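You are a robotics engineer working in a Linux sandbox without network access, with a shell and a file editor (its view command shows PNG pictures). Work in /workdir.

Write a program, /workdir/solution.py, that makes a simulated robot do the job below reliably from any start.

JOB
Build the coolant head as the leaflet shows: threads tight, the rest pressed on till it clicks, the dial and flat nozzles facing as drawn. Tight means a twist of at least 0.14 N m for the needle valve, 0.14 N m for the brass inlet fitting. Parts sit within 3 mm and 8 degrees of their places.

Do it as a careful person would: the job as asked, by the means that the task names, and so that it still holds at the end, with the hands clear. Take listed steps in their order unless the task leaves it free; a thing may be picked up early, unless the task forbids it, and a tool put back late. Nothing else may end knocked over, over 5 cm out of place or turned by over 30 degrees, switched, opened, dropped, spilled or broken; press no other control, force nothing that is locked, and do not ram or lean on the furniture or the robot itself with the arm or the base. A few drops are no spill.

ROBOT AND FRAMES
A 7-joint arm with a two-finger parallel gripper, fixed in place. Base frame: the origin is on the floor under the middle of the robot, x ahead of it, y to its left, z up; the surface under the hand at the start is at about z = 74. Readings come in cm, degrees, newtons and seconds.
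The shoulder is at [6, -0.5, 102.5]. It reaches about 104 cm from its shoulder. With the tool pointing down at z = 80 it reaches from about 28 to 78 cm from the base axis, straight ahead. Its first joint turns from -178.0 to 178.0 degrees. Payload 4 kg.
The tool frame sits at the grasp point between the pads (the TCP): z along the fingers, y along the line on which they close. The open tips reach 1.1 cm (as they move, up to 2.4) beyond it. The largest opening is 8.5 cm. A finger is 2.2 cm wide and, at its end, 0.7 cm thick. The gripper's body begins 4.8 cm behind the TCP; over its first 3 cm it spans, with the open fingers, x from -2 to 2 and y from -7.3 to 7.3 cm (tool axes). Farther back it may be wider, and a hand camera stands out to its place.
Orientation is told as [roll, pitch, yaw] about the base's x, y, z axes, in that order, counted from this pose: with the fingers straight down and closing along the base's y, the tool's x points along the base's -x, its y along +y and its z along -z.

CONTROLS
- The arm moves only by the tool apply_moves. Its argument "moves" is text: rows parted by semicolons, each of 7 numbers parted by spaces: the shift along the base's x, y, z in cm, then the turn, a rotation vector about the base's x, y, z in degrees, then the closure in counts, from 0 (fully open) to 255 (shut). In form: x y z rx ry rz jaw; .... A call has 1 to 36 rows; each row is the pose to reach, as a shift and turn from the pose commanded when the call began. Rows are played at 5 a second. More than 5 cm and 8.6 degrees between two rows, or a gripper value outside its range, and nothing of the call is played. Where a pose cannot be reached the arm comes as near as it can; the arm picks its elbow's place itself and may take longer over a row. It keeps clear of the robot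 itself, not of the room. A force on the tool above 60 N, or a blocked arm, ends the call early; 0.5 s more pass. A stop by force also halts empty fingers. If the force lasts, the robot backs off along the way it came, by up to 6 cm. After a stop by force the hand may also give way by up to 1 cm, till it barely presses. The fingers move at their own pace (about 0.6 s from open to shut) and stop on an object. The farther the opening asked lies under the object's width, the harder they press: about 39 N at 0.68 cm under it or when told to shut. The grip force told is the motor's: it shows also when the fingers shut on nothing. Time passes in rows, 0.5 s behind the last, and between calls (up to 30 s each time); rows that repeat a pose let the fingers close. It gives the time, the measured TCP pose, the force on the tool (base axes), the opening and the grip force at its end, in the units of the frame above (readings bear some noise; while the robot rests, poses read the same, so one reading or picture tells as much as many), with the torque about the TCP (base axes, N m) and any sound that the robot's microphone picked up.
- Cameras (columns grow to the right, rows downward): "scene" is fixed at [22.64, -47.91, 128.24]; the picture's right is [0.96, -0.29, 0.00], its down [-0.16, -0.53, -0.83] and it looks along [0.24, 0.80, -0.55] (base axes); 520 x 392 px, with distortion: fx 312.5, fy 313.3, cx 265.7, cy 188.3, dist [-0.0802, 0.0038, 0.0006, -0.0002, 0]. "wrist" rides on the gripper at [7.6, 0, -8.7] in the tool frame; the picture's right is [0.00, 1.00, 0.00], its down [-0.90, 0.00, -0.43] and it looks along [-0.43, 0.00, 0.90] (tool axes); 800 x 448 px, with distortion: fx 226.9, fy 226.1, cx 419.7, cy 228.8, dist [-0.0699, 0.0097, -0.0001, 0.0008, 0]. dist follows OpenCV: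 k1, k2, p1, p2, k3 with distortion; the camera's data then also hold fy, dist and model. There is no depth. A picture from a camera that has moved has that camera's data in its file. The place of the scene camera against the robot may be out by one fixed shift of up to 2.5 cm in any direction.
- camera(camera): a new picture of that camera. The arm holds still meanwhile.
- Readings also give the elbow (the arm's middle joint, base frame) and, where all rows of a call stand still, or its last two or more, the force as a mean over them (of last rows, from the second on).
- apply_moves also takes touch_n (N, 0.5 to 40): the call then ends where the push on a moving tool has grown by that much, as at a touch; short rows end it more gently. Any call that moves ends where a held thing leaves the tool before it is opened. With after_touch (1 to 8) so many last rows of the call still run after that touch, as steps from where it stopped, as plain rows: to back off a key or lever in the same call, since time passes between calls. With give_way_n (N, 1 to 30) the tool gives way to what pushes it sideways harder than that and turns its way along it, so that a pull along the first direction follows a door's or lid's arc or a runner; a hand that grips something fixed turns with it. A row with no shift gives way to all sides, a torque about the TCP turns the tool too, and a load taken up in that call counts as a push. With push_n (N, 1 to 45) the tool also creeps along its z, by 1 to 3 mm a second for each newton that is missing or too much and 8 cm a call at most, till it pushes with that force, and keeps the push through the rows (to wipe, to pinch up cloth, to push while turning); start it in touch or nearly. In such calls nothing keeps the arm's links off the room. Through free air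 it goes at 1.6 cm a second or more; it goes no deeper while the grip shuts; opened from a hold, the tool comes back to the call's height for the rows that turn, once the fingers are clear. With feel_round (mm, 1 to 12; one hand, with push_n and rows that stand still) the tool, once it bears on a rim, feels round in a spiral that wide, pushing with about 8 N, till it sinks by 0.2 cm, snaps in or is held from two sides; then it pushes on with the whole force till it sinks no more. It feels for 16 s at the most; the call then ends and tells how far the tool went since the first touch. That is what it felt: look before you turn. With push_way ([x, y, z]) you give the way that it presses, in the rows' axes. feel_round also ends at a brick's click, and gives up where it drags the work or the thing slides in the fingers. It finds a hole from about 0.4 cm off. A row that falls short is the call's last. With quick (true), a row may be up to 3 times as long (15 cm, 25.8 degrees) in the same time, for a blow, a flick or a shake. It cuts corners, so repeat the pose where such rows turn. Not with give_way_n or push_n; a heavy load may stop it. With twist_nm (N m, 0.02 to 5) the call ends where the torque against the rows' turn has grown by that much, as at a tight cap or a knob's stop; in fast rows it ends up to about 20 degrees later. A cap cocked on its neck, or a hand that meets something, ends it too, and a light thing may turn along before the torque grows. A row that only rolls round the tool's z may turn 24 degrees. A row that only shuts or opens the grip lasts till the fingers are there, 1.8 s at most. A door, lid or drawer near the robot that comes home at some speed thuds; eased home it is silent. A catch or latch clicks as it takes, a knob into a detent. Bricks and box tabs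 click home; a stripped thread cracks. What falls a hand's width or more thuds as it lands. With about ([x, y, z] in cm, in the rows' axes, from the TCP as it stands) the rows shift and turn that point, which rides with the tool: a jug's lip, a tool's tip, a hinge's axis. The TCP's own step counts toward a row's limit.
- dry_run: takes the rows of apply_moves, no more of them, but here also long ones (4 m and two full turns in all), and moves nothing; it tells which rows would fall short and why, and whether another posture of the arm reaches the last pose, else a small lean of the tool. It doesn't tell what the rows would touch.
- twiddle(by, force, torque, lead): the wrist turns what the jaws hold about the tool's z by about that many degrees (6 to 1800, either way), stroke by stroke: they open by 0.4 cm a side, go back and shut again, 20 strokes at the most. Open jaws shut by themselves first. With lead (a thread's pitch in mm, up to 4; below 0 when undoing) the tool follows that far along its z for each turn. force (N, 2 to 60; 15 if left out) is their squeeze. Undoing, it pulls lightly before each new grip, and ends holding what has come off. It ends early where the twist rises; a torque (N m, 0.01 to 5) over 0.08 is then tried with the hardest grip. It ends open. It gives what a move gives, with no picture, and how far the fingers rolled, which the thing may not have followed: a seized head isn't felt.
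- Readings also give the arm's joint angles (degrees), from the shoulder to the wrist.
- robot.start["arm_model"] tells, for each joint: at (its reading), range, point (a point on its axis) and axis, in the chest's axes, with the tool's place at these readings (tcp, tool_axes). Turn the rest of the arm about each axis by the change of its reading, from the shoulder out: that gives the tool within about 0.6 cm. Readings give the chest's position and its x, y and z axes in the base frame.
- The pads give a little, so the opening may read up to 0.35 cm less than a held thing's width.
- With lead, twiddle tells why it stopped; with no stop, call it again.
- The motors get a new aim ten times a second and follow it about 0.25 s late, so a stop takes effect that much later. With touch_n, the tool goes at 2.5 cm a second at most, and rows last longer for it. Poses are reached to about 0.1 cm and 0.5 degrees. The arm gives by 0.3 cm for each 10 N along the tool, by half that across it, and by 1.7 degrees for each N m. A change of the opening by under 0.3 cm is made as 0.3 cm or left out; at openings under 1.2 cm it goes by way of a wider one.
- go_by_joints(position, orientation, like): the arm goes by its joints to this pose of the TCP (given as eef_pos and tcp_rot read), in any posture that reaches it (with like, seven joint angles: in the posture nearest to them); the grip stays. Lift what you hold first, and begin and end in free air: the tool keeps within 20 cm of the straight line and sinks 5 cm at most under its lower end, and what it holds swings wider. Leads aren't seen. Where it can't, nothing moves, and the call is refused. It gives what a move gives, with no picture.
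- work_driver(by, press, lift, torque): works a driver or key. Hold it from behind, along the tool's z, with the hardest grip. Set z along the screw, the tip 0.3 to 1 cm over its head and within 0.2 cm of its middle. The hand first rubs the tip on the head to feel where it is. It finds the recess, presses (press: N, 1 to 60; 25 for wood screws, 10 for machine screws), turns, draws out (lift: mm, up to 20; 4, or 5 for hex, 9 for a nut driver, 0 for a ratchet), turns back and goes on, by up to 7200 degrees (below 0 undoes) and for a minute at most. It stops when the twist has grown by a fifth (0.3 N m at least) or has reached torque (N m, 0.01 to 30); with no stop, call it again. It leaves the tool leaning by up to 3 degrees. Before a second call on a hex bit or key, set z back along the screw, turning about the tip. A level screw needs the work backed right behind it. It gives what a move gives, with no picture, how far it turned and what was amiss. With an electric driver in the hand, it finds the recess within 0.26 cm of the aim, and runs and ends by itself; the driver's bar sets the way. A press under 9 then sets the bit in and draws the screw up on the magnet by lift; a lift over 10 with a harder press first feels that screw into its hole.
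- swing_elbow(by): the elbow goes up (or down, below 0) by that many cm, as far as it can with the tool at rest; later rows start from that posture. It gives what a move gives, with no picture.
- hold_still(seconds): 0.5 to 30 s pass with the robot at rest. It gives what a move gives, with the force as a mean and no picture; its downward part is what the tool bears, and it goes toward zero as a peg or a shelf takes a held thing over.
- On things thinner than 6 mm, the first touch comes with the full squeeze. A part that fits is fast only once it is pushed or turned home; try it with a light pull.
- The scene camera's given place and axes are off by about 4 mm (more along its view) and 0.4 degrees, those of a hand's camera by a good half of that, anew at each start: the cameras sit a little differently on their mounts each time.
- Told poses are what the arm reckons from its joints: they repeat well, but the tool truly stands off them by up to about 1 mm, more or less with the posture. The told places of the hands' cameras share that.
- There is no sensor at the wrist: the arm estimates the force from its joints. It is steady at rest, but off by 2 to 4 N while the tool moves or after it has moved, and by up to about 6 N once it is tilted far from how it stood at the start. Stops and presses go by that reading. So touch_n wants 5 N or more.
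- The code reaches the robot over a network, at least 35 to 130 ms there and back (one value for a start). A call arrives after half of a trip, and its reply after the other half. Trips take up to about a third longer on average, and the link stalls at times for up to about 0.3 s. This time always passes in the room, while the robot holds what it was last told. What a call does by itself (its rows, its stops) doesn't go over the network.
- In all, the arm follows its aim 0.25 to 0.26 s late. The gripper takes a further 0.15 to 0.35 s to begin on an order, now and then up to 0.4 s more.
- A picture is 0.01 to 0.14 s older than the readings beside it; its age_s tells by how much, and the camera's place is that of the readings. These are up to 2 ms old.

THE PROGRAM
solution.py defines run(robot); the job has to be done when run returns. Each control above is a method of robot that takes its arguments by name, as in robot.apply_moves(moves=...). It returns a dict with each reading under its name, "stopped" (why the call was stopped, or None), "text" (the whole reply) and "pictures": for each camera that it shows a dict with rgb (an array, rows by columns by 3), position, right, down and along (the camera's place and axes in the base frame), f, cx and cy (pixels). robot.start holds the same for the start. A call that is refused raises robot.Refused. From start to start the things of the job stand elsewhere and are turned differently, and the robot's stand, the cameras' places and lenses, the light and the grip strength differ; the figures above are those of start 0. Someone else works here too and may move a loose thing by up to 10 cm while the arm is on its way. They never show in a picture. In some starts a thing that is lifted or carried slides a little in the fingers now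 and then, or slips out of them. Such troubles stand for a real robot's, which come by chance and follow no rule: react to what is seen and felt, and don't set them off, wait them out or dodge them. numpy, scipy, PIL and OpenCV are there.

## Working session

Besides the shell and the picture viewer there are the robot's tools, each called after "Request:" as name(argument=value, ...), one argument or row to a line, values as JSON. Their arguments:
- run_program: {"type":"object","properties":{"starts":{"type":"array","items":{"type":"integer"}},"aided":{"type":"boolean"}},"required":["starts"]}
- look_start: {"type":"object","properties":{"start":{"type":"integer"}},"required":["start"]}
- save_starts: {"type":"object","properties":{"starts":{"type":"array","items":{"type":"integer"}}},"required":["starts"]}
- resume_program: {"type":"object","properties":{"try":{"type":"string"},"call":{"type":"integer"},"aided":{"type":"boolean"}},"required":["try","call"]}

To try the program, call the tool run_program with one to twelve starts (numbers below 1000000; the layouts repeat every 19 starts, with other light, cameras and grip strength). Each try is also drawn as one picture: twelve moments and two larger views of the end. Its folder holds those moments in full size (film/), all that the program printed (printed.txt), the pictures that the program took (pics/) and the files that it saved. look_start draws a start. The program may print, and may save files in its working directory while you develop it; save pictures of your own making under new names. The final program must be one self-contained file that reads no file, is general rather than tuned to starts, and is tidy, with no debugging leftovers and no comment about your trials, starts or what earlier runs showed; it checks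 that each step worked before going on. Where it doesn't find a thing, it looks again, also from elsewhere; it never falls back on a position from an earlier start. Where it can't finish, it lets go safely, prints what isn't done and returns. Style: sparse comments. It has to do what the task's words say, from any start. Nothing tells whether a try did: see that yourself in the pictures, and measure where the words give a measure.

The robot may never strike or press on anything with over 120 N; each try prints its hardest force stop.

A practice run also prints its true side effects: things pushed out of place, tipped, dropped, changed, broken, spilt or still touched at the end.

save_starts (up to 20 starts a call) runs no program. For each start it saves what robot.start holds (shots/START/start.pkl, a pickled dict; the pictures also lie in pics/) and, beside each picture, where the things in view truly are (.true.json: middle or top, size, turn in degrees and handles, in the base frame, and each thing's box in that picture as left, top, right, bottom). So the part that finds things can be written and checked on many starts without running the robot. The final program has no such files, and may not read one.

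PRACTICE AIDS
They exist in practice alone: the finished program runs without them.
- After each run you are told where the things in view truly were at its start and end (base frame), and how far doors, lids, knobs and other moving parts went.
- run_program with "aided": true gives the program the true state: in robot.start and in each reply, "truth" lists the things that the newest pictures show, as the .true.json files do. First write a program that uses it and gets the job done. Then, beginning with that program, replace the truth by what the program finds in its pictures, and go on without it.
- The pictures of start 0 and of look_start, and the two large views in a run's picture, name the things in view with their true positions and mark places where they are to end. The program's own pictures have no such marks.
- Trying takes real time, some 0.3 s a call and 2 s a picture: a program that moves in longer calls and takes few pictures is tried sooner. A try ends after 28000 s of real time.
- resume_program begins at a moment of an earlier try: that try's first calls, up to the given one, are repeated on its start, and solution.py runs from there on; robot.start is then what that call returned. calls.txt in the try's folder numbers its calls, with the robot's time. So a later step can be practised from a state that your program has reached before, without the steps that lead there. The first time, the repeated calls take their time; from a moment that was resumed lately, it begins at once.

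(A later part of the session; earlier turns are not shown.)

```bash
cd /workdir; cat src/h_hand.py src/z_job.py
```

```text
# ---------------------------------------------------------------- handling parts

TIGHT = 0.3
LEAD = 1.5


class Hand:
    """Takes parts, lays them down, puts them in their seats and makes them fast."""

    def __init__(self, scout, planner):
        self.scout, self.planner, self.pilot = scout, planner, scout.pilot
        self.arm, self.bench = scout.arm, scout.bench
        self.part = self.grip = None

    def lower(self, tool, slack=0.3):
        """Goes down to a pose, stopping at a touch; True if it got near enough."""
        self.arm.slide(tool, step=0.5, touch_n=8)
        return self.arm.pose.p[2] - tool.p[2] < slack and apart(self.arm.pose.p, tool.p) < 0.4

    def rise(self, height=HOVER):
        self.arm.slide(self.arm.goal + Z * height, step=1.2)

    def hover(self, part, tool, opening, *then):
        """Brings the hand over a pose, as wide open as there is room for, and looks at the part from there."""
        above, relief = tool + Z * HOVER, self.bench.relief()
        gap = next((gap for gap in (7.5, 5.5) if gap > opening and self.planner.squeeze(relief, above, gap) < 0.6), opening)
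        self.pilot.travel(above, tool, *then, gap=gap)
        self.scout.refit(part)

    def holding(self):
        """Raises if the part has left the fingers."""
        if abs(self.arm.gap - self.grip.width) > 0.5:
            self.arm.play([self.arm.goal] * 3)
        if self.arm.gap < 0.4:
            part = self.let_go(3.0)
            part.lose()
            raise Trouble(f"the {part.kind.name} slipped out")

    def let_go(self, gap):
        part, self.part = self.part, None
        part.pose, part.held, part.propped = self.arm.pose * part.held, None, False
        self.arm.fingers(min(gap, FULL_GAP))
        return part

    def take(self, part, seat, grip):
        arm, name = self.arm, part.kind.name
        for _ in range(3):
            seen_from = grip.tool
            self.planner.tried.append(seen_from)
            self.hover(part, grip.tool, grip.opening)
            self.planner.tried.pop()
            grip = self.planner.grip(part, seat, seen_from)
            if not grip:
                raise Trouble(f"the {name} cannot be gripped")
            if apart(grip.tool.p, seen_from.p) < 3 and turn_between(grip.tool.R, seen_from.R) < 30:
                break
        self.planner.tried.append(grip.tool)
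        if arm.near(grip.tool + Z * HOVER, 1.0, 6):
            arm.fingers(grip.opening)
            arm.slide(grip.tool + Z * HOVER)
        else:
            self.pilot.travel(grip.tool + Z * HOVER, grip.tool, gap=grip.opening)
        if not self.lower(grip.tool):
            raise Trouble(f"the fingers met something by the {name}")
        arm.fingers(0)
        if arm.gap < 0.5 or arm.gap > grip.width + 1.0:
            arm.fingers(grip.opening)
            raise Trouble(f"the fingers missed the {name}")
        miss = arm.pose.inv() * grip.tool
        part.held = grip.held = Pose(spin(Y * rotvec(miss.R)[1]), miss.p * [1, 0, 1]) * grip.held
        self.part, self.grip = part, grip
        self.rise()
        self.holding()
        if self.as_planned():
            self.planner.tried.pop()

    def as_planned(self):
        return -0.4 < self.arm.gap - self.grip.width < 0.25

    def lay_down(self):
        arm, kind = self.arm, self.part.kind
        self.holding()
        tool = self.planner.laying(self.part, self.grip)
        self.planner.tried.append(tool)
        self.pilot.travel(tool + Z * HOVER, tool)
        self.holding()
        arm.slide(tool + Z * 1.5, step=0.5, touch_n=8) and arm.slide(tool, step=0.25, touch_n=6)
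        part = self.let_go(arm.gap + 1.6)
        part.pose, part.fresh = dropped(kind, part.pose, self.bench.table), False
        self.rise()
        self.planner.tried.pop()

    def set_down_here(self):
        self.lower(self.arm.goal - Z * (self.arm.goal.p[2] - self.bench.table))
        self.let_go(self.arm.gap + 1.6)
        self.rise()

    def push(self, force, **options):
        self.arm.play([self.arm.goal] * 12, push_n=force, push_way=[0, 0, -1], **options)

    def over_seat(self, seat):
        """Brings the held part's end just over the mouth of its seat; returns how deep it can go from there."""
        arm, part, grip = self.arm, self.part, self.grip
        _, tool, depth = self.planner.seating(part, grip, seat)
        for _ in range(3):
            if not tool:
                break
            self.planner.tried.append(tool)
            self.pilot.travel(tool + Z * 2.5, tool - Z * depth)
            self.holding()
            if not self.as_planned():
                break
            self.planner.tried.pop()
            part.held = grip.held = self.scout.in_hand(part)
            pose = arm.pose * part.held
            upright = Pose(spin(Z * azimuth(pose.R[:, 0])), seat.p + Z * 0.6) * part.held.inv()
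            if angle(pose.R[:, 2], Z) > 6 or abs(pose.p[2] - seat.p[2] - 2.5) > 0.5:
                _, tool, depth = self.planner.seating(part, grip, seat)
            elif arm.slide(upright, step=0.5, touch_n=8):
                arm.slide(arm.goal + (seat.p + Z * 0.4 - (arm.pose * part.held).p))
                return depth
        raise Trouble(f"the {part.kind.name} cannot be put in as it is held")

    def insert(self, seat):
        arm, part, kind = self.arm, self.part, self.part.kind
        depth = self.over_seat(seat)
        loose = 0.0 if kind in NOZZLES else min(depth, 0.75 if kind in THREADED else 1.3)

        def sunk():
            self.holding()
            return seat.p[2] - (arm.pose * part.held).p[2]

        arm.clicked = False
        arm.slide(arm.goal - Z * (0.4 + depth), step=0.2, touch_n=6)
        if loose and sunk() < loose - 0.25:
            self.push(10, feel_round=5)
        inside = sunk() > 0.6 * loose - 0.4 * (not loose)
        if inside and depth == kind.depth and kind not in (*THREADED, GAUGE):
            inside = part.fast = self.press_home(kind, sunk)
        if not part.fast and (not inside or sunk() > loose + 0.6 or apart((arm.pose * part.held).p, seat.p) > 0.55):
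            raise Trouble(f"the {kind.name} did not go into its seat")
        pose = Pose(spin(Z * azimuth((arm.pose * part.held).R[:, 0])), seat.p - Z * (depth if part.fast else sunk()))
        self.let_go(breadth(kind, part.held) + 1.2)
        part.pose, part.seat = pose, seat
        self.rise()
        if kind is GAUGE:
            self.scout.find_dial(part)

    def press_home(self, kind, sunk):
        """Presses till the part clicks; without a click it has to be deep enough and to stand a light pull."""
        arm, force = self.arm, 20 if kind in NOZZLES else 30
        for more, options in ((0, {}), (0, {"feel_round": 5}), (12, {})):
            if not arm.clicked:
                self.push(force + more, **options)
        if arm.clicked or sunk() < kind.depth - 0.3:
            return arm.clicked
        start = arm.goal
        resists = not arm.slide(start + Z * 0.8, step=0.1, touch_n=6)
        arm.slide(start, step=0.2, touch_n=20)
        return resists

    def come_down_on(self, part, opening):
        """Brings the open fingers round a part that stands in its seat; returns the poses that turn it to face its way."""
        kind, seat = part.kind, part.seat
        way = self.planner.from_above(part, opening)
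        self.hover(part, way[0], opening, *way[1:])
        if apart(part.pose.p, seat.p) > 0.8:
            part.lose()
            raise Trouble(f"the {kind.name} has left its seat")
        part.pose = Pose(part.pose.R, np.r_[seat.p[:2], part.pose.p[2]])
        way = self.planner.from_above(part, opening)
        self.pilot.travel(way[0] + Z * HOVER, *way, gap=opening)
        if not self.lower(way[0]):
            self.planner.tried.append(way[0])
            raise Trouble(f"the fingers met something by the {kind.name}")
        return way[1:]

    def pinch_and_turn(self, way):
        self.arm.fingers(0)
        return self.arm.gap > 0.5 and self.arm.slide(*way, turn=5)

    def fasten(self, part):
        """Takes a part that stands loose in its seat from above, and screws or presses it home."""
        arm, kind, seat = self.arm, part.kind, part.seat
        opening = standing_width(kind) + 1.6
        way = self.come_down_on(part, opening)
        start, loose, arm.clicked = arm.pose.p[2], seat.p[2] - part.pose.p[2], False
        if kind in THREADED:
            part.fast = self.tighten()
        elif self.pinch_and_turn(way):
            part.fast = self.press_home(kind, lambda: loose + start - arm.pose.p[2])
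            part.pose = Pose(seat.R, part.pose.p)
        arm.fingers(opening)
        self.rise()
        if not part.fast:
            raise Trouble(f"the {kind.name} did not go home")
        part.pose = seat - Z * kind.depth

    def square_up(self, part):
        """Pinches a flat nozzle's faces, which lines it up with the pads, and turns it to face as drawn."""
        turned = self.pinch_and_turn(self.come_down_on(part, 3.2)) and self.arm.gap < 1.6
        self.arm.fingers(3.2)
        self.rise()
        if not turned:
            raise Trouble(f"the {part.kind.name} could not be turned")
        part.pose = part.seat - Z * part.kind.depth

    def tighten(self):
        arm = self.arm
        for _ in range(3):
            arm.twiddle(by=1800, force=15, torque=TIGHT, lead=LEAD)
            if arm.stopped:
                break
        return arm.said("rose to the torque", "turns too hard")

    def back_off(self):
        """Gets the hand off the work after something has gone wrong."""
        if self.part:
            with contextlib.suppress(Trouble):
                self.holding()
        elif self.arm.jaw == closure(0):
            self.arm.fingers(min(self.arm.gap + 1.5, FULL_GAP))
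        if not self.bench.relief().clear(self.arm.pose(hand_skin(round(self.arm.gap, 1))[0]) - Z * 3 * bool(self.part)):
            self.rise()


# ---------------------------------------------------------------- the job

class Job:
    def __init__(self, robot):
        self.arm = Arm(robot)
        self.bench = Bench(self.arm.chain.shoulder, BENCH_TOP)
        self.pilot = Pilot(self.arm, self.bench)
        self.scout, self.planner = Scout(self.pilot), Planner(self.pilot)
        self.hand = Hand(self.scout, self.planner)
        self.steps = []

    def lay_out_steps(self):
        """The leaflet's order, with the mouth of each part's seat."""
        ports = [self.bench.manifold * Pose(spin(Z * 90), hole) for hole in MANIFOLD.holes]
        spigots = [port + Z * (kind.length - kind.depth) for port, kind in zip(ports[6:10], HOSES)]
        self.steps = list(zip(KIT, [*ports[1:5], ports[0], ports[5], ports[10], *ports[6:10], *spigots]))

    def loose(self, *kinds):
        return [part for part in self.bench.others() if part.kind in kinds and not part.seat]

    def undone(self):
        fitted = [part.kind for part in self.bench.parts if part.fast]
        return [kind.name for k, kind in enumerate(KIT) if KIT[:k + 1].count(kind) > fitted.count(kind)]

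    def move_aside(self, part, grip):
        self.hand.take(part, None, grip)
        self.hand.lay_down()

    def shut_in_later(self, part):
        """A grip for moving a part now, if the parts fitted before it would make it harder to take."""
        step, parts = KIT.index(part.kind), self.bench.parts
        if not any(apart(seat.p, part.middle) < 15 for _, seat in self.steps[:step]):
            return None
        self.bench.parts = [Part(kind, seat - Z * kind.depth) for kind, seat in self.steps[:step]] + self.loose(*KIT[step:])
        later = self.planner.grip(part, self.steps[step][1])
        self.bench.parts = parts
        now = self.planner.grip(part, None) if not later or later.risk > 2 else None
        return now if now and (not later or now.risk < later.risk - 0.5) else None

    def make_room(self, part):
        """Moves a neighbour away from a part that is hemmed in; False if there is none to move."""
        points = part.pose(part.kind.points)[::5]
        gaps = {other: np.linalg.norm(other.pose(other.kind.points)[::5, None, :2] - points[:, :2], axis=-1).min()
                for other in self.loose(*KIT) if other is not part and other.lying}
        for other in sorted(gaps, key=gaps.get):
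            grip = self.planner.grip(other, None) if gaps[other] < 4 else None
            if grip and grip.risk < 3:
                self.move_aside(other, grip)
                return True
        return False

    def stray(self):
        """A part that has fallen on to the manifold, with a grip for it."""
        for part in self.loose(*KIT):
            points = part.pose(part.kind.points)
            floor = self.bench.floor[self.bench.cells(points)]
            if ((points[:, 2] > floor) & (floor > self.bench.table + 3)).any():
                grip = self.planner.grip(part, None)
                if grip:
                    return part, grip
        return None

    def advance(self, kind, seat, troubles):
        """Does the next thing that a step needs."""
        hand = self.hand
        seated = [part for part in self.bench.parts if part.seat is seat]
        if hand.part:
            hand.lay_down()
        elif seated:
            hand.fasten(seated[0])
        elif not self.loose(kind) or any(part.lost and part.kind is kind for part in self.bench.parts):
            self.scout.find_again(kind, (0, 13, -13, 35, -35)[troubles % 5])
        elif stray := self.stray():
            self.move_aside(*stray)
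        else:
            grips = {part: self.planner.grip(part, seat) for part in self.loose(kind)}
            part, grip = min(grips.items(), key=lambda item: item[1].risk + (not item[1].square) if item[1] else np.inf)
            if (not grip or grip.risk > 3) and self.make_room(part):
                return
            if not grip:
                part.lose()
                raise Trouble(f"the {kind.name} cannot be gripped")
            hand.take(part, seat, grip)
            if hand.grip.square and hand.as_planned():
                hand.insert(seat)

    def attempt(self, action, *args):
        """Runs an action; if it goes wrong, says so, gets clear and returns False."""
        try:
            action(*args)
            return True
        except (Trouble, self.arm.robot.Refused) as trouble:
            print(f"trying again: {trouble}")
            self.hand.back_off()
            return False

    def fitted(self, seat):
        return next((part for part in self.bench.parts if part.fast and part.seat is seat), None)

    def complete(self, kind, seat):
        troubles = 0
        for _ in range(40):
            if self.fitted(seat):
                return
            troubles += not self.attempt(self.advance, kind, seat, troubles)
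            if troubles > 10:
                break
        raise Trouble(f"the {kind.name} could not be fitted")

    def build(self):
        self.scout.survey()
        self.lay_out_steps()
        for part in self.loose(*KIT):
            grip = None if self.hand.part else self.shut_in_later(part)
            if grip:
                self.attempt(self.move_aside, part, grip)
        for _ in range(3):
            for kind, seat in self.steps:
                self.complete(kind, seat)
            if all([self.attempt(self.hand.square_up, self.fitted(seat)) for _, seat in self.steps[:-3:-1]]):
                return
        raise Trouble("the flat nozzles may not face as drawn")

    def withdraw(self):
        for _ in range(3):
            if self.hand.part:
                self.attempt(self.hand.lay_down)
        if self.hand.part:
            self.attempt(self.hand.set_down_here)
        if self.bench.manifold:
            self.scout.view_round(azimuth(self.bench.manifold.p - self.bench.shoulder) - 30, 47, 10)


def run(robot):
    job = Job(robot)
    try:
        job.build()
    except (Trouble, robot.Refused) as trouble:
        print(f"giving up: {trouble}")
    job.withdraw()
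    undone = job.undone()
    print("not done: " + ", ".join(undone) if undone else "the coolant head is built")
```

```bash
cd /workdir; cat src/e_plan.py src/f_grasp.py
```

```text
# ---------------------------------------------------------------- getting about

class Pilot:
    """Moves the hand, and what it holds, clear of everything on the bench."""

    def __init__(self, arm, bench):
        self.arm, self.bench, self.chain = arm, bench, arm.chain
        self.relief = self.outline = None

    def links_clear(self, relief, q):
        joints = self.chain.forward(q)[2]
        line = joints[:, 3, None] + np.linspace(0, 1, 12)[:, None] * (joints[:, 5] - joints[:, 3])[:, None]
        return relief.clear(line[:, :, None] + np.vstack([ring(5.0, 0.0, 8), ring(3.5, -3.5, 6), [-5 * Z]]))

    def postures(self, *poses):
        relief = self.bench.relief()
        return [q for q in self.chain.postures(poses, self.arm.joints)[:30] if self.links_clear(relief, q[None])]

    def line_clear(self, a, b):
        return self.relief.clear(np.array([pose(self.outline) for pose in [a] + between(a, b, 1.0, 4.0)]))

    def swing_clear(self, a, b):
        """Whether the joints may go straight from one posture to another."""
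        q = np.linspace(a, b, int(np.abs(b - a).max() / 0.035) + 2)
        p, R = self.chain.forward(q)[:2]
        return self.links_clear(self.relief, q) and self.relief.clear(self.outline @ R.transpose(0, 2, 1) + p[:, None])

    def exits(self, pose, q):
        """Ways up from a pose into free air, each with the posture at its end."""
        way, inward = [pose], heading(azimuth(self.chain.shoulder - pose.p))
        found, least = [(way, q)], min(6, self.chain.ease(pose) - 2)
        for rise in (2, 2, 3, 3, 4, 5, 6):
            for drift in (0, 0.8, -0.8):
                end = way[-1] + rise * (Z + drift * inward)
                new, there = self.chain.solve(end, q[None])
                if there[0] and self.chain.ease(end) >= least and (not drift or self.line_clear(way[-1], end)):
                    way, q = way + [end], new[0]
                    found.append((way, q))
                    break
            else:
                break
        return [(way, q) for way, q in found if self.relief.clear(way[-1](self.outline))]

    def route(self, goal, posture):
        """The way up, the postures to pass through, and the way down."""
        ups, downs = self.exits(self.arm.pose, self.arm.joints), self.exits(goal, posture)
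        for (up, a), (down, b) in sorted(itertools.product(ups, downs), key=lambda pair: len(pair[0][0] + pair[1][0])):
            if self.swing_clear(a, b):
                return up[1:], [b], down[::-1]
        for share, bend in itertools.product((0.5, 0.0, 1.0), ([15, 0, 85, 0, 80], [20, 0, 100, 0, 0], [0, 0, 90, 0, 45])):
            via = self.arm.joints + share * (posture - self.arm.joints)
            via[1:6] = np.radians(bend) + [0, 0, 0, via[4], 0]
            up = next((up for up, a in ups if self.swing_clear(a, via)), None)
            down, b = next(((down, b) for down, b in downs if up and self.swing_clear(via, b)), (None, None))
            if down:
                return up[1:], [via, b], down[::-1]
        return None

    def travel(self, goal, *then, gap=None):
        """Takes the hand to a pose, opening it to gap, in a posture from which it can go on through the poses then."""
        arm, self.relief = self.arm, self.bench.relief()
        skins = [hand_skin(round(width, 1)) for width in {arm.gap, arm.gap if gap is None else gap}]
        self.outline = np.vstack([points[::every] for both in skins for points, every in zip(both, (7, 2))]
                                 + [part.held(part.kind.points) for part in self.bench.parts if part.held])
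        postures, tried = self.postures(goal, *then), []
        if postures and np.abs(postures[0] - arm.joints).max() < 0.4 and arm.near(goal, 8, 20) and self.line_clear(arm.pose, goal):
            return self.follow([], [], [goal], gap)
        for posture in postures:
            if len(tried) < 4 and all(np.abs(posture - q).max() > 0.5 for q in tried):
                tried.append(posture)
                route = self.route(goal, posture)
                if route and self.follow(*route, gap):
                    return True
        raise Trouble("there is no clear way for the hand")

    def follow(self, up, postures, down, gap):
        """Goes along a route; False if the robot turns a part of it down."""
        arm = self.arm
        arm.slide(*up)
        if gap is not None and not (up and arm.stopped):
            arm.fingers(gap)
        if (up and arm.stopped) or not all(arm.swing(posture) for posture in postures):
            if arm.stopped:
                raise Trouble("the hand was stopped on its way")
            return False
        if not (arm.slide(*down[bool(postures):]) and arm.settle(down[-1])):
            raise Trouble("the hand did not get to its place")
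        return True


# ---------------------------------------------------------------- choosing grips

HOVER = 4.5
FLARE = 2.1
THREADED = (VALVE, INLET)


class Grip:
    """Where the tool goes and how the part then sits in it; square if that is sure enough to fit the part."""

    def __init__(self, tool, pose, width, risk, square):
        self.tool, self.held, self.width, self.risk, self.square = tool, tool.inv() * pose, width, risk, square
        self.opening, self.cost = FULL_GAP, 0.5 * (angle(tool.R[:, 2], -Z) / 45) ** 2


def breadth(kind, held):
    return float(np.ptp(held(kind.points)[:, 1]))


def off_ground(tool, width, ground):
    tips = box((-1.1, 1.1), (-width / 2 - .72, width / 2 + .72), (tip_reach(width),))
    return tool + Z * max(0.0, ground + 0.3 - tool(tips)[:, 2].min())


def lying_width(kind, pose):
    return standing_width(kind) if kind is GAUGE and abs(pose.R[2, 1]) < 0.5 else kind.width


def by_zone(kind, pose, R, ground):
    """The tool's pose, with axes R, that has a lying part's zone between the pads, and the length of their touch."""
    (low, high), width = kind.zone, lying_width(kind, pose)
    tip = tip_reach(width)
    tool = Pose(R, pose(Z * (low + high) / 2) - R[:, 2] * (tip - 1.1))
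    along = np.arange(-3, kind.length + 3, 0.02)
    for _ in range(3):
        tool = off_ground(tool, width, ground)
        x, _, z = tool.inv()(pose(along[:, None] * Z)).T
        touch = along[(np.abs(x) < 1.1) & (z < tip) & (z > tip - 3.75)]
        if not len(touch):
            return tool, 0.0
        tool += pose.R[:, 2] * max(high - touch[-1], low - touch[0])
    return off_ground(tool, width, ground), np.ptp(touch)


def standing_width(kind):
    return {GAUGE: 2.2, INLET: 2.4}.get(kind, kind.width)


def by_crown(kind, pose, R):
    return Pose(R, pose(Z * (kind.crown + 1.1)) - R[:, 2] * (tip_reach(standing_width(kind)) - 1.1))


def square_grips(part, ground):
    """Grips across the part's axis, at the place meant for it."""
    kind, pose, axis = part.kind, part.pose, part.pose.R[:, 2]
    if part.lying:
        for tilt, bank in itertools.product((15, 28, 38, 45, 51, 57, 61, 64), (0,) if kind.flat else (0, -14, 14, -28, 28)):
            tool, touch = by_zone(kind, pose, spin(axis * bank) @ aim(azimuth(-axis), tilt), ground)
            if touch > 0.7:
                yield Grip(tool, pose, lying_width(kind, pose), abs(bank) / 30 + 3 * max(0, 1.3 - touch), True)
    else:
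        for az, tilt in itertools.product(range(0, 360, 180 if kind.flat else 15), (0, 15, 30, 45, 58)):
            tool = by_crown(kind, pose, aim(azimuth(pose.R[:, 0]) + az, tilt))
            yield Grip(off_ground(tool, standing_width(kind), ground), pose, standing_width(kind), 0.0, True)


def any_grips(part, ground):
    """Grips from any side and at any place where the pads find opposite faces of a lying part."""
    surface = part.pose(part.kind.surface)
    for az, tilt, lift in itertools.product(range(0, 360, 15), (-20, 0, 20, 40, 52, 62), (0, 0.4)):
        tool = Pose(aim(azimuth(part.pose.R[:, 2]) + az, tilt), part.pose(part.kind.mark) - 5 * Z)
        tool = off_ground(tool, 2.0, ground + lift)
        ahead = heading(azimuth(part.pose.R[:, 2]) + az)
        along = (surface - tool([0, 0, tip_reach(2.0) - 1.1])) @ ahead
        for shift in np.arange(along.min(), along.max(), max(0.4, np.ptp(along) / 15)):
            x, y, z = (tool + ahead * shift).inv()(surface).T
            outside = np.maximum(np.abs(x) - 1.1, z - tip_reach(2.0))
            sure, maybe = outside < -0.15, outside < 0.2
            if sure.sum() < 20 or not 0.9 < np.ptp(y[maybe]) < min(7.5, np.ptp(y[sure]) + 0.3):
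                continue
            low, high = y[sure].min(), y[sure].max()
            a, b = (np.c_[x, z][sure & (np.abs(y - side) < 0.04)] for side in (low, high))
            askew = np.linalg.norm(np.maximum(0, np.maximum(a.min(0) - b.max(0), b.min(0) - a.max(0)))) / (high - low)
            spread = min(np.linalg.norm(np.ptp(side, axis=0)) for side in (a, b))
            touch = (tool + ahead * shift)(np.insert((a.mean(0) + b.mean(0)) / 2, 1, 0))
            if askew < 0.45:
                centred = tool + ahead * shift + tool.R[:, 1] * (low + high) / 2 + tool.R[:, 2] * (tip_reach(2.0) - tip_reach(high - low))
                risk = 5 * askew + max(0, 1.3 - spread) + 2 * lift + abs((touch - part.pose(part.kind.mark)) @ ahead) / 2.5
                yield Grip(centred, part.pose, high - low, risk + 2 * (np.ptp(y[maybe]) - high + low), False)


class Planner:
    """Weighs poses of the hand by the room round it and by how far the joints are from their ends."""

    def __init__(self, pilot):
        self.pilot, self.bench, self.chain, self.tried = pilot, pilot.bench, pilot.chain, []

    def squeeze(self, relief, tool, gap):
        fingers, body = (tool(points) for points in hand_skin(round(gap, 1)))
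        if fingers[:, 2].min() < self.bench.table + 0.2 or body[:, 2].min() < self.bench.table + 0.5:
            return np.inf
        room = min(relief.room(fingers), 0.7 * relief.room(body))
        return np.interp(room, (.15, .3, .45, .75, 1.0), (3.0, 1.2, 0.5, 0.1, 0.0)) if room > 0.14 else np.inf

    def strain(self, *tools):
        ease = min(self.chain.ease(tool) for tool in tools)
        return max(0.0, 15 - ease) / 10 if ease > 0 else np.inf

    def failures(self, tool):
        return sum(apart(old.p, tool.p) < 1 and turn_between(old.R, tool.R) < 10 for old in self.tried)

    def grip(self, part, seat, near=None):
        """The best grip on a part: a square one to take it straight to its seat, or one to lay it down afresh."""
        ground = max(self.bench.table, part.pose(part.kind.points)[:, 2].min())
        squares = [grip for grip in square_grips(part, ground) if angle(grip.held.R[:, 2], -Z) < 68]
        direct = self.best(part, squares, seat, near) if seat and not part.propped else None
        if direct and direct.risk < 1.8:
            return direct
        fetch = self.best(part, list((any_grips if part.lying else square_grips)(part, ground)), None, near)
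        return fetch if fetch and (not direct or fetch.risk + 1.0 < direct.risk) else direct

    def best(self, part, grips, seat, near):
        around, without, best = self.bench.relief(), self.bench.relief(part), None
        for grip in grips:
            grip.square = seat is not None
            grip.risk += 1.5 * self.failures(grip.tool)
            grip.cost += 0.5 * (angle(grip.held.R[:, 2], -Z) / 45) ** 2 * grip.square
            grip.cost += min(0.4, turn_between(near.R, grip.tool.R) / 25) if near else 0
        for grip in sorted(grips, key=lambda grip: grip.risk + grip.cost):
            limit = best.risk + best.cost - grip.cost if best else np.inf
            grip.risk += self.strain(grip.tool, grip.tool + Z * HOVER) if grip.risk < limit else 0
            closed = self.squeeze(without, grip.tool, grip.width) if grip.risk < limit else np.inf
            if grip.risk + closed >= limit:
                continue
            openings = [(min(grip.width + spare, FULL_GAP), risk) for spare, risk in ((2.4, 0), (3.6, .05), (1.6, .2), (1.1, .6), (.7, 1.5))]
            risk, grip.opening = min(((max(closed, self.squeeze(without, grip.tool, gap)) + risk, gap) for gap, risk in openings
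                                      if self.squeeze(around, grip.tool, gap) < np.inf), default=(np.inf, FULL_GAP))
            grip.risk += risk
            extra = np.inf if grip.risk >= limit else self.seating(part, grip, seat)[0] if seat else self.attitude(part.kind, grip)[0]
            if grip.risk + extra < limit and self.pilot.postures(grip.tool + Z * HOVER, grip.tool):
                best, grip.cost = grip, grip.cost + extra
        return best

    def seating(self, part, grip, seat):
        """The cost and the tool's pose for putting a part's end at the mouth of its seat, and how deep it can go."""
        kind, options = part.kind, []
        relief = self.bench.relief(part, *[host for host in self.bench.parts if host.seat and apart(host.pose.p, seat.p) < 1])
        lowest = grip.held.inv()(hand_skin(round(grip.width, 1))[0])[:, 2].min()
        depth = kind.depth if kind in NOZZLES else min(kind.depth, lowest - 0.25)
        for yaw in range(-180, 180, 180 if kind.flat and kind in NOZZLES else 15):
            tool = seat * Pose(spin(Z * yaw), np.zeros(3)) * grip.held.inv()
            cost = self.strain(tool - Z * depth, tool + Z * 3) + (kind is GAUGE) * abs(yaw) / 200 + self.failures(tool)
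            cost += angle(tool.R[:, 2], unit(heading(azimuth(seat.p - self.chain.shoulder)) * 0.3 - Z)) / 200
            gaps = (grip.width, breadth(kind, grip.held) + 1.2)
            if depth > 0.74 and cost < np.inf and all(self.squeeze(relief, tool - Z * depth, gap) < np.inf for gap in gaps):
                options.append((cost + max(self.squeeze(relief, tool - Z * (depth - 0.5), gap) for gap in gaps), tool, depth))
        options.sort(key=lambda option: option[0])
        return next((option for option in options[:4] if self.pilot.postures(option[1] + Z * 3, option[1] - Z * depth)), (np.inf, None, 0))

    def attitude(self, kind, grip):
        """The cost of laying a held part down, by how far it has to fall, and its pose for that over the origin."""
        fingers, body = hand_skin(round(grip.width, 1))
        options = []
        for (lean, roll), more in itertools.product(ways_to_lie(kind), range(0, 360, 180 if kind.flat else 10)):
            pose = resting(kind, 0, 0, 0, lean, 0, roll + more)
            tool = pose * grip.held.inv()
            lift = max(0.0, 0.28 - tool(fingers)[:, 2].min(), 0.7 - tool(body)[:, 2].min())
            options.append((3 * lift + tool.R[2, 2], lift, pose + Z * lift))
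        _, lift, pose = min(options, key=lambda option: option[0])
        return lift if lift < 0.9 else np.inf, pose

    def laying(self, part, grip):
        """The tool's pose for laying a part where, and so that, it is easy to take again."""
        kind, bench, relief = part.kind, self.bench, self.bench.relief(part)
        attitude = self.attitude(kind, grip)[1]
        free = ndimage.distance_transform_edt((bench.usable & (relief.heights < bench.table))[::4, ::4])[::5, ::5] * 4 * CELL
        reach, options = max(kind.mark[2], kind.length - kind.mark[2]), []
        for spot, room in zip(bench.grid(20)[free > reach + 1.5], free[free > reach + 1.5] - reach):
            cost = abs(apart(spot, self.chain.shoulder) - 50) / 12 + max(0, 7 - room) / 3 + apart(spot, bench.manifold.p) / 50
            cost += sum(1.0 for old in self.tried if apart(old.p, spot) < 6)
            options += [(cost + abs(abs(turn) - 110) / 60, spot, azimuth(spot - self.chain.shoulder) + turn) for turn in range(-170, 180, 20)]
        for _, spot, az in sorted(options, key=lambda option: option[0])[:1500]:
            tool = Pose(spin(Z * az), spot) * attitude * grip.held.inv()
            rest = resting(kind, *spot[:2], az, kind.lean, bench.table)
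            again = by_zone(kind, rest, aim(az + 180, 45 + 0.6 * kind.lean), bench.table)[0]
            if self.strain(tool, tool + Z * HOVER, again, again + Z * HOVER) < 0.5 \
                    and max(self.squeeze(relief, tool, min(grip.width + 2, FULL_GAP)), self.squeeze(relief, again, 7.0)) < 0.2 \
                    and self.pilot.postures(tool + Z * HOVER, tool):
                return tool
        raise Trouble(f"there is no place to lay the {kind.name}")

    def from_above(self, part, opening):
        """The tool's poses for taking a part that stands in its seat and for turning it as far as it needs."""
        kind, relief, options = part.kind, self.bench.relief(part), []
        turn = wrap(azimuth(part.seat.R[:, 0]) - azimuth(part.pose.R[:, 0])) if kind.flat else 0.0
        if kind in NOZZLES:
            turn = wrap(2 * turn) / 2
        strokes = (-90, -45, 45, 90) if kind in THREADED else ()
        for az, tilt in itertools.product(range(0, 360, 180 if kind.flat else 15), (0, -15, 15, -30, 30, 45) if kind.flat else (0,)):
            tool = by_crown(kind, part.pose, aim(azimuth(part.pose.R[:, 0]) + az, tilt)) + Z * FLARE * (kind in NOZZLES)
            way = [tool.turned(Z * by, part.pose.p) for by in np.linspace(0, turn, int(abs(turn) / 15) + 2)]
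            cost = max(self.squeeze(relief, pose + Z * 0.3, opening) for pose in way + [tool.turned(Z * by, tool.p) for by in strokes])
            cost += self.strain(*way, tool + Z * HOVER) + abs(tilt) / 40 + self.failures(tool)
            options.append((cost + abs(wrap(azimuth(tool.R[:, 0]) - azimuth(tool.p - self.chain.shoulder))) / 200, way))
        for cost, way in sorted(options, key=lambda option: option[0]):
            if cost < np.inf and self.pilot.postures(way[0] + Z * HOVER, *way):
                return way
        raise Trouble(f"the {kind.name} cannot be reached from above")
```

```bash
cd /workdir; cat src/d_bench.py src/g_scout.py
```

```text
# ---------------------------------------------------------------- what is on the bench

CELL, CELLS = 0.15, 1500
NOTHING = -1000.0


class Part:
    """A part with its pose; propped if it may lean on something, seat once it is in one."""

    def __init__(self, kind, pose, propped=False):
        self.kind, self.pose, self.propped = kind, pose, propped
        self.seat, self.held, self.doubts = None, None, 0
        self.fast = self.lost = self.fresh = False

    def lose(self):
        self.lost, self.seat, self.fast = True, None, False

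    @property
    def middle(self):
        return self.pose(self.kind.middle)

    @property
    def lying(self):
        return lies(self.pose)

    def solids(self):
        return [self.pose(v) for _, v in self.kind.pieces]


class Relief:
    """Heights of what stands on the bench, grown by several margins."""

    def __init__(self, bench, heights):
        self.bench, self.heights, self.layers = bench, heights, []
        for k in range(1, 11):
            heights = cv2.dilate(heights, disc(1) if k % 2 == 0 else np.ones((3, 3), np.uint8))
            if k in (1, 2, 3, 5, 10):
                self.layers.insert(0, (k * CELL, heights))

    def room(self, points):
        """The widest margin that all the points keep."""
        cells = self.bench.cells(points)
        return next((m for m, layer in self.layers if (points[..., 2] > layer[cells] + 0.7 * m).all()), 0.0)

    def clear(self, points):
        return points[..., 2].min() > self.bench.table + 3.0 and \
            (points[..., 2] > self.layers[0][1][self.bench.cells(points)] + 1.2).all()


def match_holes(holes, spots):
    """The pose that puts most of a hole pattern on the spots, and which holes it puts there."""
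    a, b = holes[:, 0] + 1j * holes[:, 1], spots[:, 0] + 1j * spots[:, 1]
    da, db = a[:, None] - a, b[:, None] - b
    i, j, k, m = np.nonzero((np.abs(np.abs(da)[..., None, None] - np.abs(db)) < 0.45) & np.triu(np.abs(da) > 9)[..., None, None])
    if not len(i):
        return None, np.zeros(len(a), bool)
    turn = np.exp(1j * np.angle(db[k, m] / da[i, j]))
    shift = (b[k] + b[m] - turn * (a[i] + a[j])) / 2
    miss = np.abs((turn[:, None] * a + shift[:, None])[..., None] - b).min(-1)
    best = np.minimum(miss, 0.7).sum(1).argmin()
    pose = Pose(spin(Z * np.degrees(np.angle(turn[best]))), [shift[best].real, shift[best].imag, spots[0, 2]])
    return pose, miss[best] < 0.5


def sightings(fixture, pose, views):
    found = [(k, hole, view.hole(pose(hole), radius)) for k, view in enumerate(views)
             for hole, radius in zip(fixture.holes, fixture.radii)]
    return [sighting for sighting in found if sighting[2] is not None]


class Bench:
    def __init__(self, shoulder, table):
        self.shoulder, self.table = shoulder, table
        self.origin = shoulder[:2] - CELL * CELLS / 2
        self.floor = np.full((CELLS, CELLS), table + 17, np.float32)
        self.usable = np.zeros((CELLS, CELLS), bool)
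        self.manifold, self.fixtures, self.parts, self.cached = None, [], [], {}

    def cells(self, points):
        index = np.clip(((points[..., :2] - self.origin) / CELL + 0.5).astype(int), 0, CELLS - 1)
        return index[..., 0], index[..., 1]

    def grid(self, every):
        span = np.arange(0, CELLS, every) * CELL
        return np.stack(np.meshgrid(self.origin[0] + span, self.origin[1] + span, [self.table], indexing="ij"), -1)[:, :, 0]

    def stamp(self, heights, solid):
        (i0, i1), (j0, j1) = self.cells(np.array([solid.min(0), solid.max(0)]))
        xy = self.origin + CELL * np.stack(np.mgrid[i0:i1 + 1, j0:j1 + 1], -1)
        faces = ConvexHull(solid).equations
        up = faces[:, 2] > -1e-6
        level = -(xy @ faces[:, :2].T + faces[:, 3]) / np.where(up, np.maximum(faces[:, 2], 1e-6), faces[:, 2])
        top, window = level[..., up].min(-1), heights[i0:i1 + 1, j0:j1 + 1]
        window[:] = np.where(top >= level[..., ~up].max(-1), np.maximum(window, top), window)

    def others(self, *skip):
        return [part for part in self.parts if part not in skip and not part.held and not part.lost]

    def relief(self, *skip):
        parts = self.others(*skip)
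        key = (id(self.floor), *[part.pose.p.tobytes() for part in parts])
        if key not in self.cached:
            heights = self.floor.copy()
            for solid in (solid for part in parts for solid in part.solids()):
                self.stamp(heights, solid)
            self.cached = {**dict(list(self.cached.items())[-2:]), key: Relief(self, heights)}
        return self.cached[key]

    def ground(self, point):
        return max(self.table, float(self.floor[self.cells(point)]))

    def find_manifold(self, view):
        pose, hits = match_holes(MANIFOLD.holes, view.spots(self.table + MANIFOLD.height))
        if hits.sum() >= 10 and hits[0]:
            self.manifold = pose

    def calibrate(self, views):
        """Fits the manifold's pose and the hand camera's seat to the ports as all the views show them."""
        eye = views[0].eye
        for _ in range(2):
            seen, start = sightings(MANIFOLD, self.manifold, views), self.manifold
            if len(seen) < 25:
                raise Trouble("the manifold's ports are not seen clearly")

            def pose(x):
                return Pose(spin(Z * x[9]) @ start.R, start.p + x[6:9])

            def residual(x):
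                sway, ports = x[10:].reshape(-1, 3), pose(x)
                cams = [view.told * Pose(spin(x[3:6]), x[:3]) + d for view, d in zip(views, sway)]
                return np.concatenate([views[k].project(ports(hole), cams[k]) - uv for k, hole, uv in seen] + [3 * x[10:], .3 * x[:6]])

            x = least_squares(residual, np.r_[eye.shift, eye.turn, np.zeros(4 + 3 * len(views))], loss="soft_l1", f_scale=0.3).x
            eye.shift, eye.turn, self.manifold = x[:3], x[3:6], pose(x)
            for view in views:
                view.reseat()
        self.table = self.manifold.p[2] - MANIFOLD.height

    def agreed(self, views, colour, points):
        """How much the views that show some points see a colour there."""
        shown = np.array([view.shows(points) * view.scale(points) ** 2 for view in views])
        seen = np.array([view.sample(view.maps[..., colour], points) for view in views])
        return ((seen * shown).sum(0) / (shown.sum(0) + 10)).astype(np.float32)

    def find_blocks(self, views):
        """Finds the two storage blocks by their holes, and the hoses that stand in one."""
        top = self.table + HOSE_BLOCK.height
        grid = self.grid(3)[60:-60, 60:-60] + Z * 6.0
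        hoses = grid[peaks(cv2.GaussianBlur(self.agreed(views, BLUE, grid), (0, 0), 1.5), 0.55, 6)][:8] * [1, 1, 0] + Z * top
        spots = np.vstack([view.spots(top) for view in views])
        close = np.linalg.norm(spots[:, None] - spots, axis=-1) < 0.45
        local = np.abs(self.manifold.inv()(spots))
        chosen = (close.sum(1) >= 3) & (close.argmax(1) == np.arange(len(spots))) & ((local[:, 0] > 5) | (local[:, 1] > 17))
        spots = (close @ spots / close.sum(1, keepdims=True))[chosen]
        self.fixtures, standing = [(MANIFOLD, self.manifold)], []
        for fixture, points in ((VALVE_BLOCK, spots), (HOSE_BLOCK, np.vstack([spots, hoses]))):
            rough, hits = match_holes(fixture.holes, points)
            if hits.sum() < len(hits) - 1:
                continue
            face = skin(fixture.solids[0] * [.8, .95, 0], 1.0)
            rough = min((rough + rough.R[:, 1] * k * np.ptp(fixture.holes[:2, 1]) for k in (0, -1, 1)),
                        key=lambda pose: self.agreed(views, BENCH, pose(face)).mean())
            seen = sightings(fixture, rough, views)

            def pose(x):
                return Pose(spin(Z * x[2]) @ rough.R, rough.p + [x[0], x[1], 0])

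            x = least_squares(lambda x: np.concatenate([views[k].project(pose(x)(hole)) - uv for k, hole, uv in seen] + [.3 * x]),
                              np.zeros(3), loss="soft_l1", f_scale=0.3).x
            self.fixtures.append((fixture, pose(x)))
            for hole in pose(x)(fixture.holes):
                levels = np.arange(2.0, 16.0, 0.2)
                blue = self.agreed(views, BLUE, hole + levels[:, None] * Z) > 0.72
                if blue[:12].mean() > 0.8:
                    kind = min(HOSES, key=lambda k: abs(k.length - k.depth - levels[0] - 0.2 * blue.sum()))
                    standing.append(Part(kind, Pose(np.eye(3), hole - Z * kind.depth)))
        return standing

    def map_surroundings(self, views, least):
        """Heights of the fixtures, of strange things at least that wide, and of walls beyond the bench."""
        every = 4
        grid, step = self.grid(every), CELL * every

        def votes(points):
            return sum((view.sample(view.maps[..., BENCH], points) > 0.5) & view.shows(points) for view in views)

        bare = (votes(grid) >= 2).astype(np.uint8)
        labels = ndimage.label(cv2.morphologyEx(bare, cv2.MORPH_OPEN, disc(3)))[0]
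        outline = cv2.convexHull(cv2.findNonZero((labels == np.bincount(labels[labels > 0]).argmax()).astype(np.uint8)))
        bench = cv2.fillConvexPoly(np.zeros_like(bare), outline, 1)
        near = (np.linalg.norm(grid[..., :2] - self.shoulder[:2], axis=-1) < 55).astype(np.uint8)
        open_air = cv2.fillConvexPoly(np.zeros_like(bare), cv2.convexHull(cv2.findNonZero(bench | near)), 1)

        fixed = np.full((CELLS, CELLS), NOTHING, np.float32)
        for solid in (pose(solid) for fixture, pose in self.fixtures for solid in fixture.solids):
            self.stamp(fixed, solid)
        known = fixed.copy()
        for solid in (solid for part in self.others() for solid in part.solids()):
            self.stamp(known, solid)
        known = cv2.dilate((known[::every, ::every] > 0).astype(np.uint8), disc(2))
        strange = cv2.morphologyEx(cv2.erode(bench, disc(3)) & (1 - bare) & (1 - known), cv2.MORPH_OPEN, disc(int(least / 2 / step)))

        heights = np.where(cv2.dilate(open_air, disc(14)) > 0, NOTHING, self.table + 70).astype(np.float32)
        i, j = np.nonzero(strange)
        for level in np.arange(2.0, 32.0, 2.0):
            heights[i, j] = self.table + level
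            hidden = votes(grid[i, j] + Z * level) < 2
            i, j = i[hidden], j[hidden]

        def fine(coarse):
            return np.roll(np.kron(coarse, np.ones((every, every), coarse.dtype)), -every // 2, (0, 1))

        self.floor, self.cached = np.maximum(fixed, fine(cv2.dilate(heights, disc(1)))), {}
        self.usable = fine(cv2.erode(bench, disc(1)) & (1 - cv2.dilate(strange, disc(1)))) > 0

    def in_sight(self, view, point):
        ray = point + np.arange(1.0, 30.0, 0.4)[:, None] * unit(view.cam.p - point)
        return bool(view.shows(point, 12)) and (ray[:, 2] > self.floor[self.cells(ray)]).all()

    def clutter(self, view, kind, point, *skip):
        """Mask of the pixels that say nothing about a part at a point: what is before it, or coloured like it."""
        solids = []
        for part in self.others(*skip):
            before = view.scale(part.middle) > view.scale(point)
            solids += [part.pose(v) for c, v in part.kind.pieces if before or c in kind.colours]
        for fixture, pose in self.fixtures:
            low, high = fixture.solids[0][[0, -1]]
            beyond, cam = [np.r_[p - high, low - p] for p in (pose.inv()(point), pose.inv()(view.cam.p))]
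            if cam[beyond.argmax()] < 0:
                solids.append(pose(fixture.solids[0]))
            if DARK in kind.colours:
                solids += [pose(solid) for solid in fixture.solids[1:]]
            if DARK in kind.colours or (BRASS in kind.colours and fixture is MANIFOLD):
                solids += [pose(hole + ring(1.05, 0.0)) for hole in fixture.holes]
        return view.cover(solids, 1)

    def patches(self, kind, points, views, *skip):
        return [Patch(view, kind, points, self.clutter(view, kind, points.mean(0), *skip), [points]) for view in views]

    def best_views(self, views, point, most):
        views = [view for view in views if self.in_sight(view, point)]
        return sorted(views, key=lambda view: -view.scale(point) * unit(view.cam.p - point)[2])[:most]

    def candidates(self, kind, views, most):
        """Places where the views agree on a part's colour that nothing known accounts for."""
        usable = self.usable[::2, ::2]
        grid = self.grid(2)
        grid[..., 2] = np.maximum(self.floor[::2, ::2], self.table) + 1.0
        points, total, weight = grid[usable], 0.0, 10.0
        for view in views:
            fresh = view.maps[..., kind.colour] * ~self.clutter(view, kind, view.cam.p - Z)
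            shown = view.shows(points) * view.scale(points) ** 2
            total, weight = total + view.sample(fresh, points) * shown, weight + shown
        score = np.zeros(usable.shape, np.float32)
        score[usable] = total / weight
        return grid[peaks((cv2.GaussianBlur(score, (0, 0), 2.2) - cv2.GaussianBlur(score, (0, 0), 8)) * usable, 0.08, 8)][:most]

    def rest(self, kind, patches, start):
        """Fits a part's place and heading on level ground."""
        free = lies(start) or kind.flat
        return fit(patches, lambda x: start.turned(Z * x[2], start(kind.mark)) + [x[0], x[1], 0], np.zeros(3),
                   [.04, .04, 1], [3, 3, 60 if free else 1])

    def lean(self, kind, patches, start):
        """Fits a part that may be raised or tilted."""
        mark = start(kind.mark)
        across = unit(np.cross(Z, start.R[:, 2])) if lies(start) else X
        return fit(patches, lambda x: start.turned(across * x[3] + np.cross(start.R[:, 2], across) * x[4], mark) + x[:3],
                   np.zeros(5), [.04, .04, .04, 1, 1], [2, 2, .5, 12, 40], (1.0, 0.0))

    def identify(self, kind, spot, views, *skip):
        """The best fit of a kind of part at a spot, lying or standing."""
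        reach = max(kind.mark[2], kind.length - kind.mark[2]) + 0.8
        patches = self.patches(kind, spot + lathe((-1.0, reach), (1.5, reach)), self.best_views(views, spot, 3), *skip)
        ways = [(az, lean, roll) for lean, roll in ways_to_lie(kind) for az in range(0, 360, 15)]
        if kind.length < 6:
            ways += [(az, lean, 0) for lean in (-90, 90) for az in range(0, 180, 30 if kind.flat else 180)]
        starts = [patch.centred(resting(kind, *spot[:2], az, lean, spot[2] - 1.0, roll)) for patch in patches[:1] for az, lean, roll in ways]
        starts.sort(key=lambda pose: sum(np.square(patch.misfit(pose, 1.0)).sum() for patch in patches))
        starts = [pose for k, pose in enumerate(starts) if all(turn_between(pose.R, other.R) > 25 for other in starts[:k])]
        return max((self.rest(kind, patches, start) for start in starts[:4]), default=Match([], None),
                   key=lambda match: match.gain * (1.0 if lies(match.pose) else 0.93))

    def place(self, kind, pose, views):
        """A new part at a fitted pose, fitted freely if it touches something."""
        part, points = Part(kind, pose), pose(kind.points)
        part.propped = self.relief().room(points) < 0.25 or points[:, 2].min() > self.table + 0.2
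        if part.propped:
            patches = self.patches(kind, points, self.best_views(views, pose(kind.mark) + Z * 0.5, 5))
            leaning = self.lean(kind, patches, pose)
            if leaning.likeness > Match(patches, pose).likeness + 0.03:
                part.pose = leaning.pose
        self.parts.append(part)
        return part

    def search(self, kinds, views):
        """Looks for these parts in the views; returns the kinds that it did not find."""
        missing = []
        for kind in (k for k in (*HOSES[::-1], VALVE, GAUGE, INLET, STOPPER) for _ in range(kinds.count(k))):
            matches = [self.identify(kind, spot, views) for spot in self.candidates(kind, views, 4)]
            best = max(matches, key=lambda match: match.likeness * min(1, 2 * match.sight), default=None)
            if best and best.likeness > 0.68:
                self.place(kind, best.pose, views)
            else:
                missing.append(kind)
        nozzles = [kind for kind in kinds if kind in NOZZLES]
        spots = self.candidates(nozzles[0], views, len(nozzles) + 1) if nozzles else []
        matches = [[self.identify(kind, spot, views) for kind in nozzles] for spot in spots]
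        if matches:
            for i, j in zip(*linear_sum_assignment([[match.likeness for match in row] for row in matches], maximize=True)):
                if matches[i][j].likeness > 0.68:
                    self.place(nozzles[j], matches[i][j].pose, views)
                    nozzles[j] = None
        return missing + [kind for kind in nozzles if kind]


# ---------------------------------------------------------------- looking about

class Scout:
    """Takes pictures and keeps the map of the bench true to them."""

    def __init__(self, pilot):
        self.pilot, self.arm, self.bench = pilot, pilot.arm, pilot.bench

    def view_from(self, lens, az, tilt):
        """A picture with the camera at a place or somewhat above it, or None if the arm cannot get there."""
        R = aim(az, tilt)
        for rise in (0, 9):
            try:
                self.pilot.travel(Pose(R, lens - R @ LENS + Z * rise), gap=FULL_GAP)
                return self.arm.look()
            except Trouble:
                continue
        return None

    def view_round(self, bearing, distance, tilt):
        lens = self.bench.shoulder * [1, 1, 0] + distance * heading(bearing) + Z * (self.bench.table + 38)
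        return self.view_from(lens, bearing, tilt)

    def views_of(self, centre, twists=(80, 0, -80), tilts=(0,)):
        """Pictures of a place from several sides."""
        out, views = azimuth(centre - self.bench.shoulder), []
        for twist in twists:
            inward = max(0, apart(centre, self.bench.shoulder) - (56 if twist else 66))
            for tilt, back, height in [(35, 6, 33.5)] if not twist else [(t, 3 + t * .27, 30.5 + t * .09) for t in tilts][::np.sign(twist)]:
                lens = (centre - back * heading(out + twist) - inward * heading(out)) * [1, 1, 0] + Z * (self.bench.table + height)
                views.append(self.view_from(lens, out + twist, tilt))
        return [view for view in views if view]

    def overview(self, shift=0.0):
        middle = azimuth(self.bench.manifold([0, -10, 0]) - self.bench.shoulder) + shift
        places = [(middle + turn, 47, 10) for turn in (-39, -13, 13, 39)] + [(middle + turn, 69, 25) for turn in (39, 13, -13, -39)]
        return [view for view in (self.view_round(*place) for place in places) if view]

    def survey(self):
        """Finds the manifold, then everything else."""
        bench, views = self.bench, []
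        for distance, bearing in itertools.product((54, 66), (15, -10, 40, -35, 65, -60, 90, -85)):
            view = self.view_round(bearing, distance, 15)
            if view:
                views.append(view)
                bench.find_manifold(view)
            if bench.manifold:
                break
        else:
            raise Trouble("the manifold is nowhere to be seen")
        views += self.views_of(bench.manifold.p, tilts=(0, 45)) + self.overview()
        bench.calibrate(views)
        self.arm.eye.learn_bench(views)
        if self.take_stock(views):
            self.take_stock(views + self.overview(13))

    def take_stock(self, views):
        """Maps the bench and the loose parts afresh; returns the kinds that are missing."""
        bench, wanted = self.bench, list(KIT)
        bench.parts = [part for part in bench.parts if part.seat]
        for part in bench.parts + bench.find_blocks(views):
            if part.kind in wanted:
                wanted.remove(part.kind)
                bench.parts += [part] * (not part.seat)
        bench.map_surroundings(views, 6.5)
        missing = bench.search(wanted, views)
        bench.map_surroundings(views, 1.5)
        return missing

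    def find_again(self, kind, shift):
        """Looks for a part round where it was last, then all over the bench."""
        bench, views = self.bench, []
        for part in [part for part in bench.parts if part.lost and part.kind is kind][:1]:
            bench.parts.remove(part)
            views = self.views_of(part.middle)
        if not views or bench.search([kind], views):
            self.take_stock(views + self.views_of(bench.manifold.p) + self.overview(shift))
        found = [part for part in bench.others() if part.kind is kind and not part.seat]
        if not found:
            raise Trouble(f"the {kind.name} is nowhere to be seen")
        for part in found:
            part.fresh = True

    def patch(self, part, view, pose):
        kind, standing = part.kind, not part.lying and not part.held
        points = pose(kind.points)
        return Patch(view, kind, np.vstack([points + d for d in ring(0.6, 0.0, 4)]), self.bench.clutter(view, kind, points.mean(0), part),
                     [pose(DIAL)] * (not standing), bool(part.held), self.bench.ground(pose.p) if standing else 0.0)

    def refit(self, part):
        """Corrects a part's place and heading from a close picture."""
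        kind, view = part.kind, self.arm.look()
        patch = self.patch(part, view, part.pose)
        mark, poses = part.pose(kind.mark), [part.pose]
        if part.lying and not (part.propped or kind.flat):
            poses = [resting(kind, *mark[:2], azimuth(part.pose.R[:, 2]), lean, self.bench.table) for lean, _ in ways_to_lie(kind)]
        matches = []
        for pose in poses:
            starts = [pose] + [patch.centred(pose.turned(Z * by, mark)) for by in (0, -25, 25) if part.lying or not by]
            matches.append(self.bench.rest(kind, [patch], min(starts, key=lambda pose: np.square(patch.misfit(pose, 1.0)).sum())))
        match = max(matches, key=lambda match: match.likeness)
        if match.likeness < 0.93 and not (part.seat or part.propped) and (part.lying or kind.length < 6):
            anew = self.bench.identify(kind, np.r_[match.pose(kind.mark)[:2], self.bench.table + 1.0], [view], part)
            match = anew if anew.likeness > match.likeness + 0.04 else match
        if match.likeness < (0.8 if part.lying and not (part.propped or part.fresh) else 0.7):
            part.lose()
            raise Trouble(f"the {kind.name} is not where it was")
        part.pose = match.pose
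        if kind is GAUGE and abs(part.pose.R[2, 1]) > 0.7:
            up = np.sign(part.pose.R[2, 1])
            self.flip(part, (self.brightness(part, view, up) > 1.1) != (up > 0))

    def brightness(self, gauge, view, side):
        """How bright one of the gauge's faces is against the bench."""
        face = np.vstack([ring(r, 1.1 * side) for r in (.5, .9, 1.3)])[:, [0, 2, 1]] + 5.0 * Z
        return np.median(view.sample(view.rgb.mean(-1), gauge.pose(face))) / self.arm.eye.bench[2]

    def flip(self, gauge, wrong):
        gauge.pose = gauge.pose * Pose(spin(Z * 180 * wrong), np.zeros(3))

    def find_dial(self, gauge):
        """Looks at both faces of the standing gauge, so that its model has y on the side of the dial."""
        seen = []
        for side in (1, -1):
            lens = gauge.pose(5.0 * Z + 13 * side * Y) + 16 * Z
            out, across = azimuth(lens - self.bench.shoulder), azimuth(gauge.pose.R[:, 0])
            views = (self.view_from(lens, az, 20) for az in sorted((across, across + 180), key=lambda az: abs(wrap(az - out))))
            view = next((view for view in views if view), None)
            seen.append(self.brightness(gauge, view, side) if view else 0.5)
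        self.flip(gauge, seen[0] < seen[1])

    def in_hand(self, part):
        """How a held part sits in the fingers. A tilt towards the camera shows, but too faintly to be allowed for."""
        kind, tool, held = part.kind, self.arm.pose, part.held
        axis = held.R[:, 2]
        pads = held.p + axis * ((Z * (tip_reach(self.arm.gap) - 1.1) - held.p) @ axis)
        patch = self.patch(part, self.arm.look(), tool * held)

        def sits(x):
            return tool * (held.turned(np.cross(axis, Y) * x[0] + Y * x[3], pads) + Y * x[1] + axis * x[2])

        tilted, match = (fit([patch], sits, np.zeros(4), [1, .04, .04, 2], [3 if kind is GAUGE else 1, .02, .1, give]) for give in (3, .001))
        if match.likeness < 0.7 or (kind not in NOZZLES and tilted.likeness > match.likeness + 0.04):
            part.doubts += 1
            if part.doubts < 3:
                raise Trouble(f"the {kind.name} has shifted in the fingers")
            return held
        slid = (match.pose(held.inv()(pads)) - tool(pads)) @ tool.R @ axis
        return tool.inv() * match.pose - axis * slid * (abs(slid) < 0.25)
```

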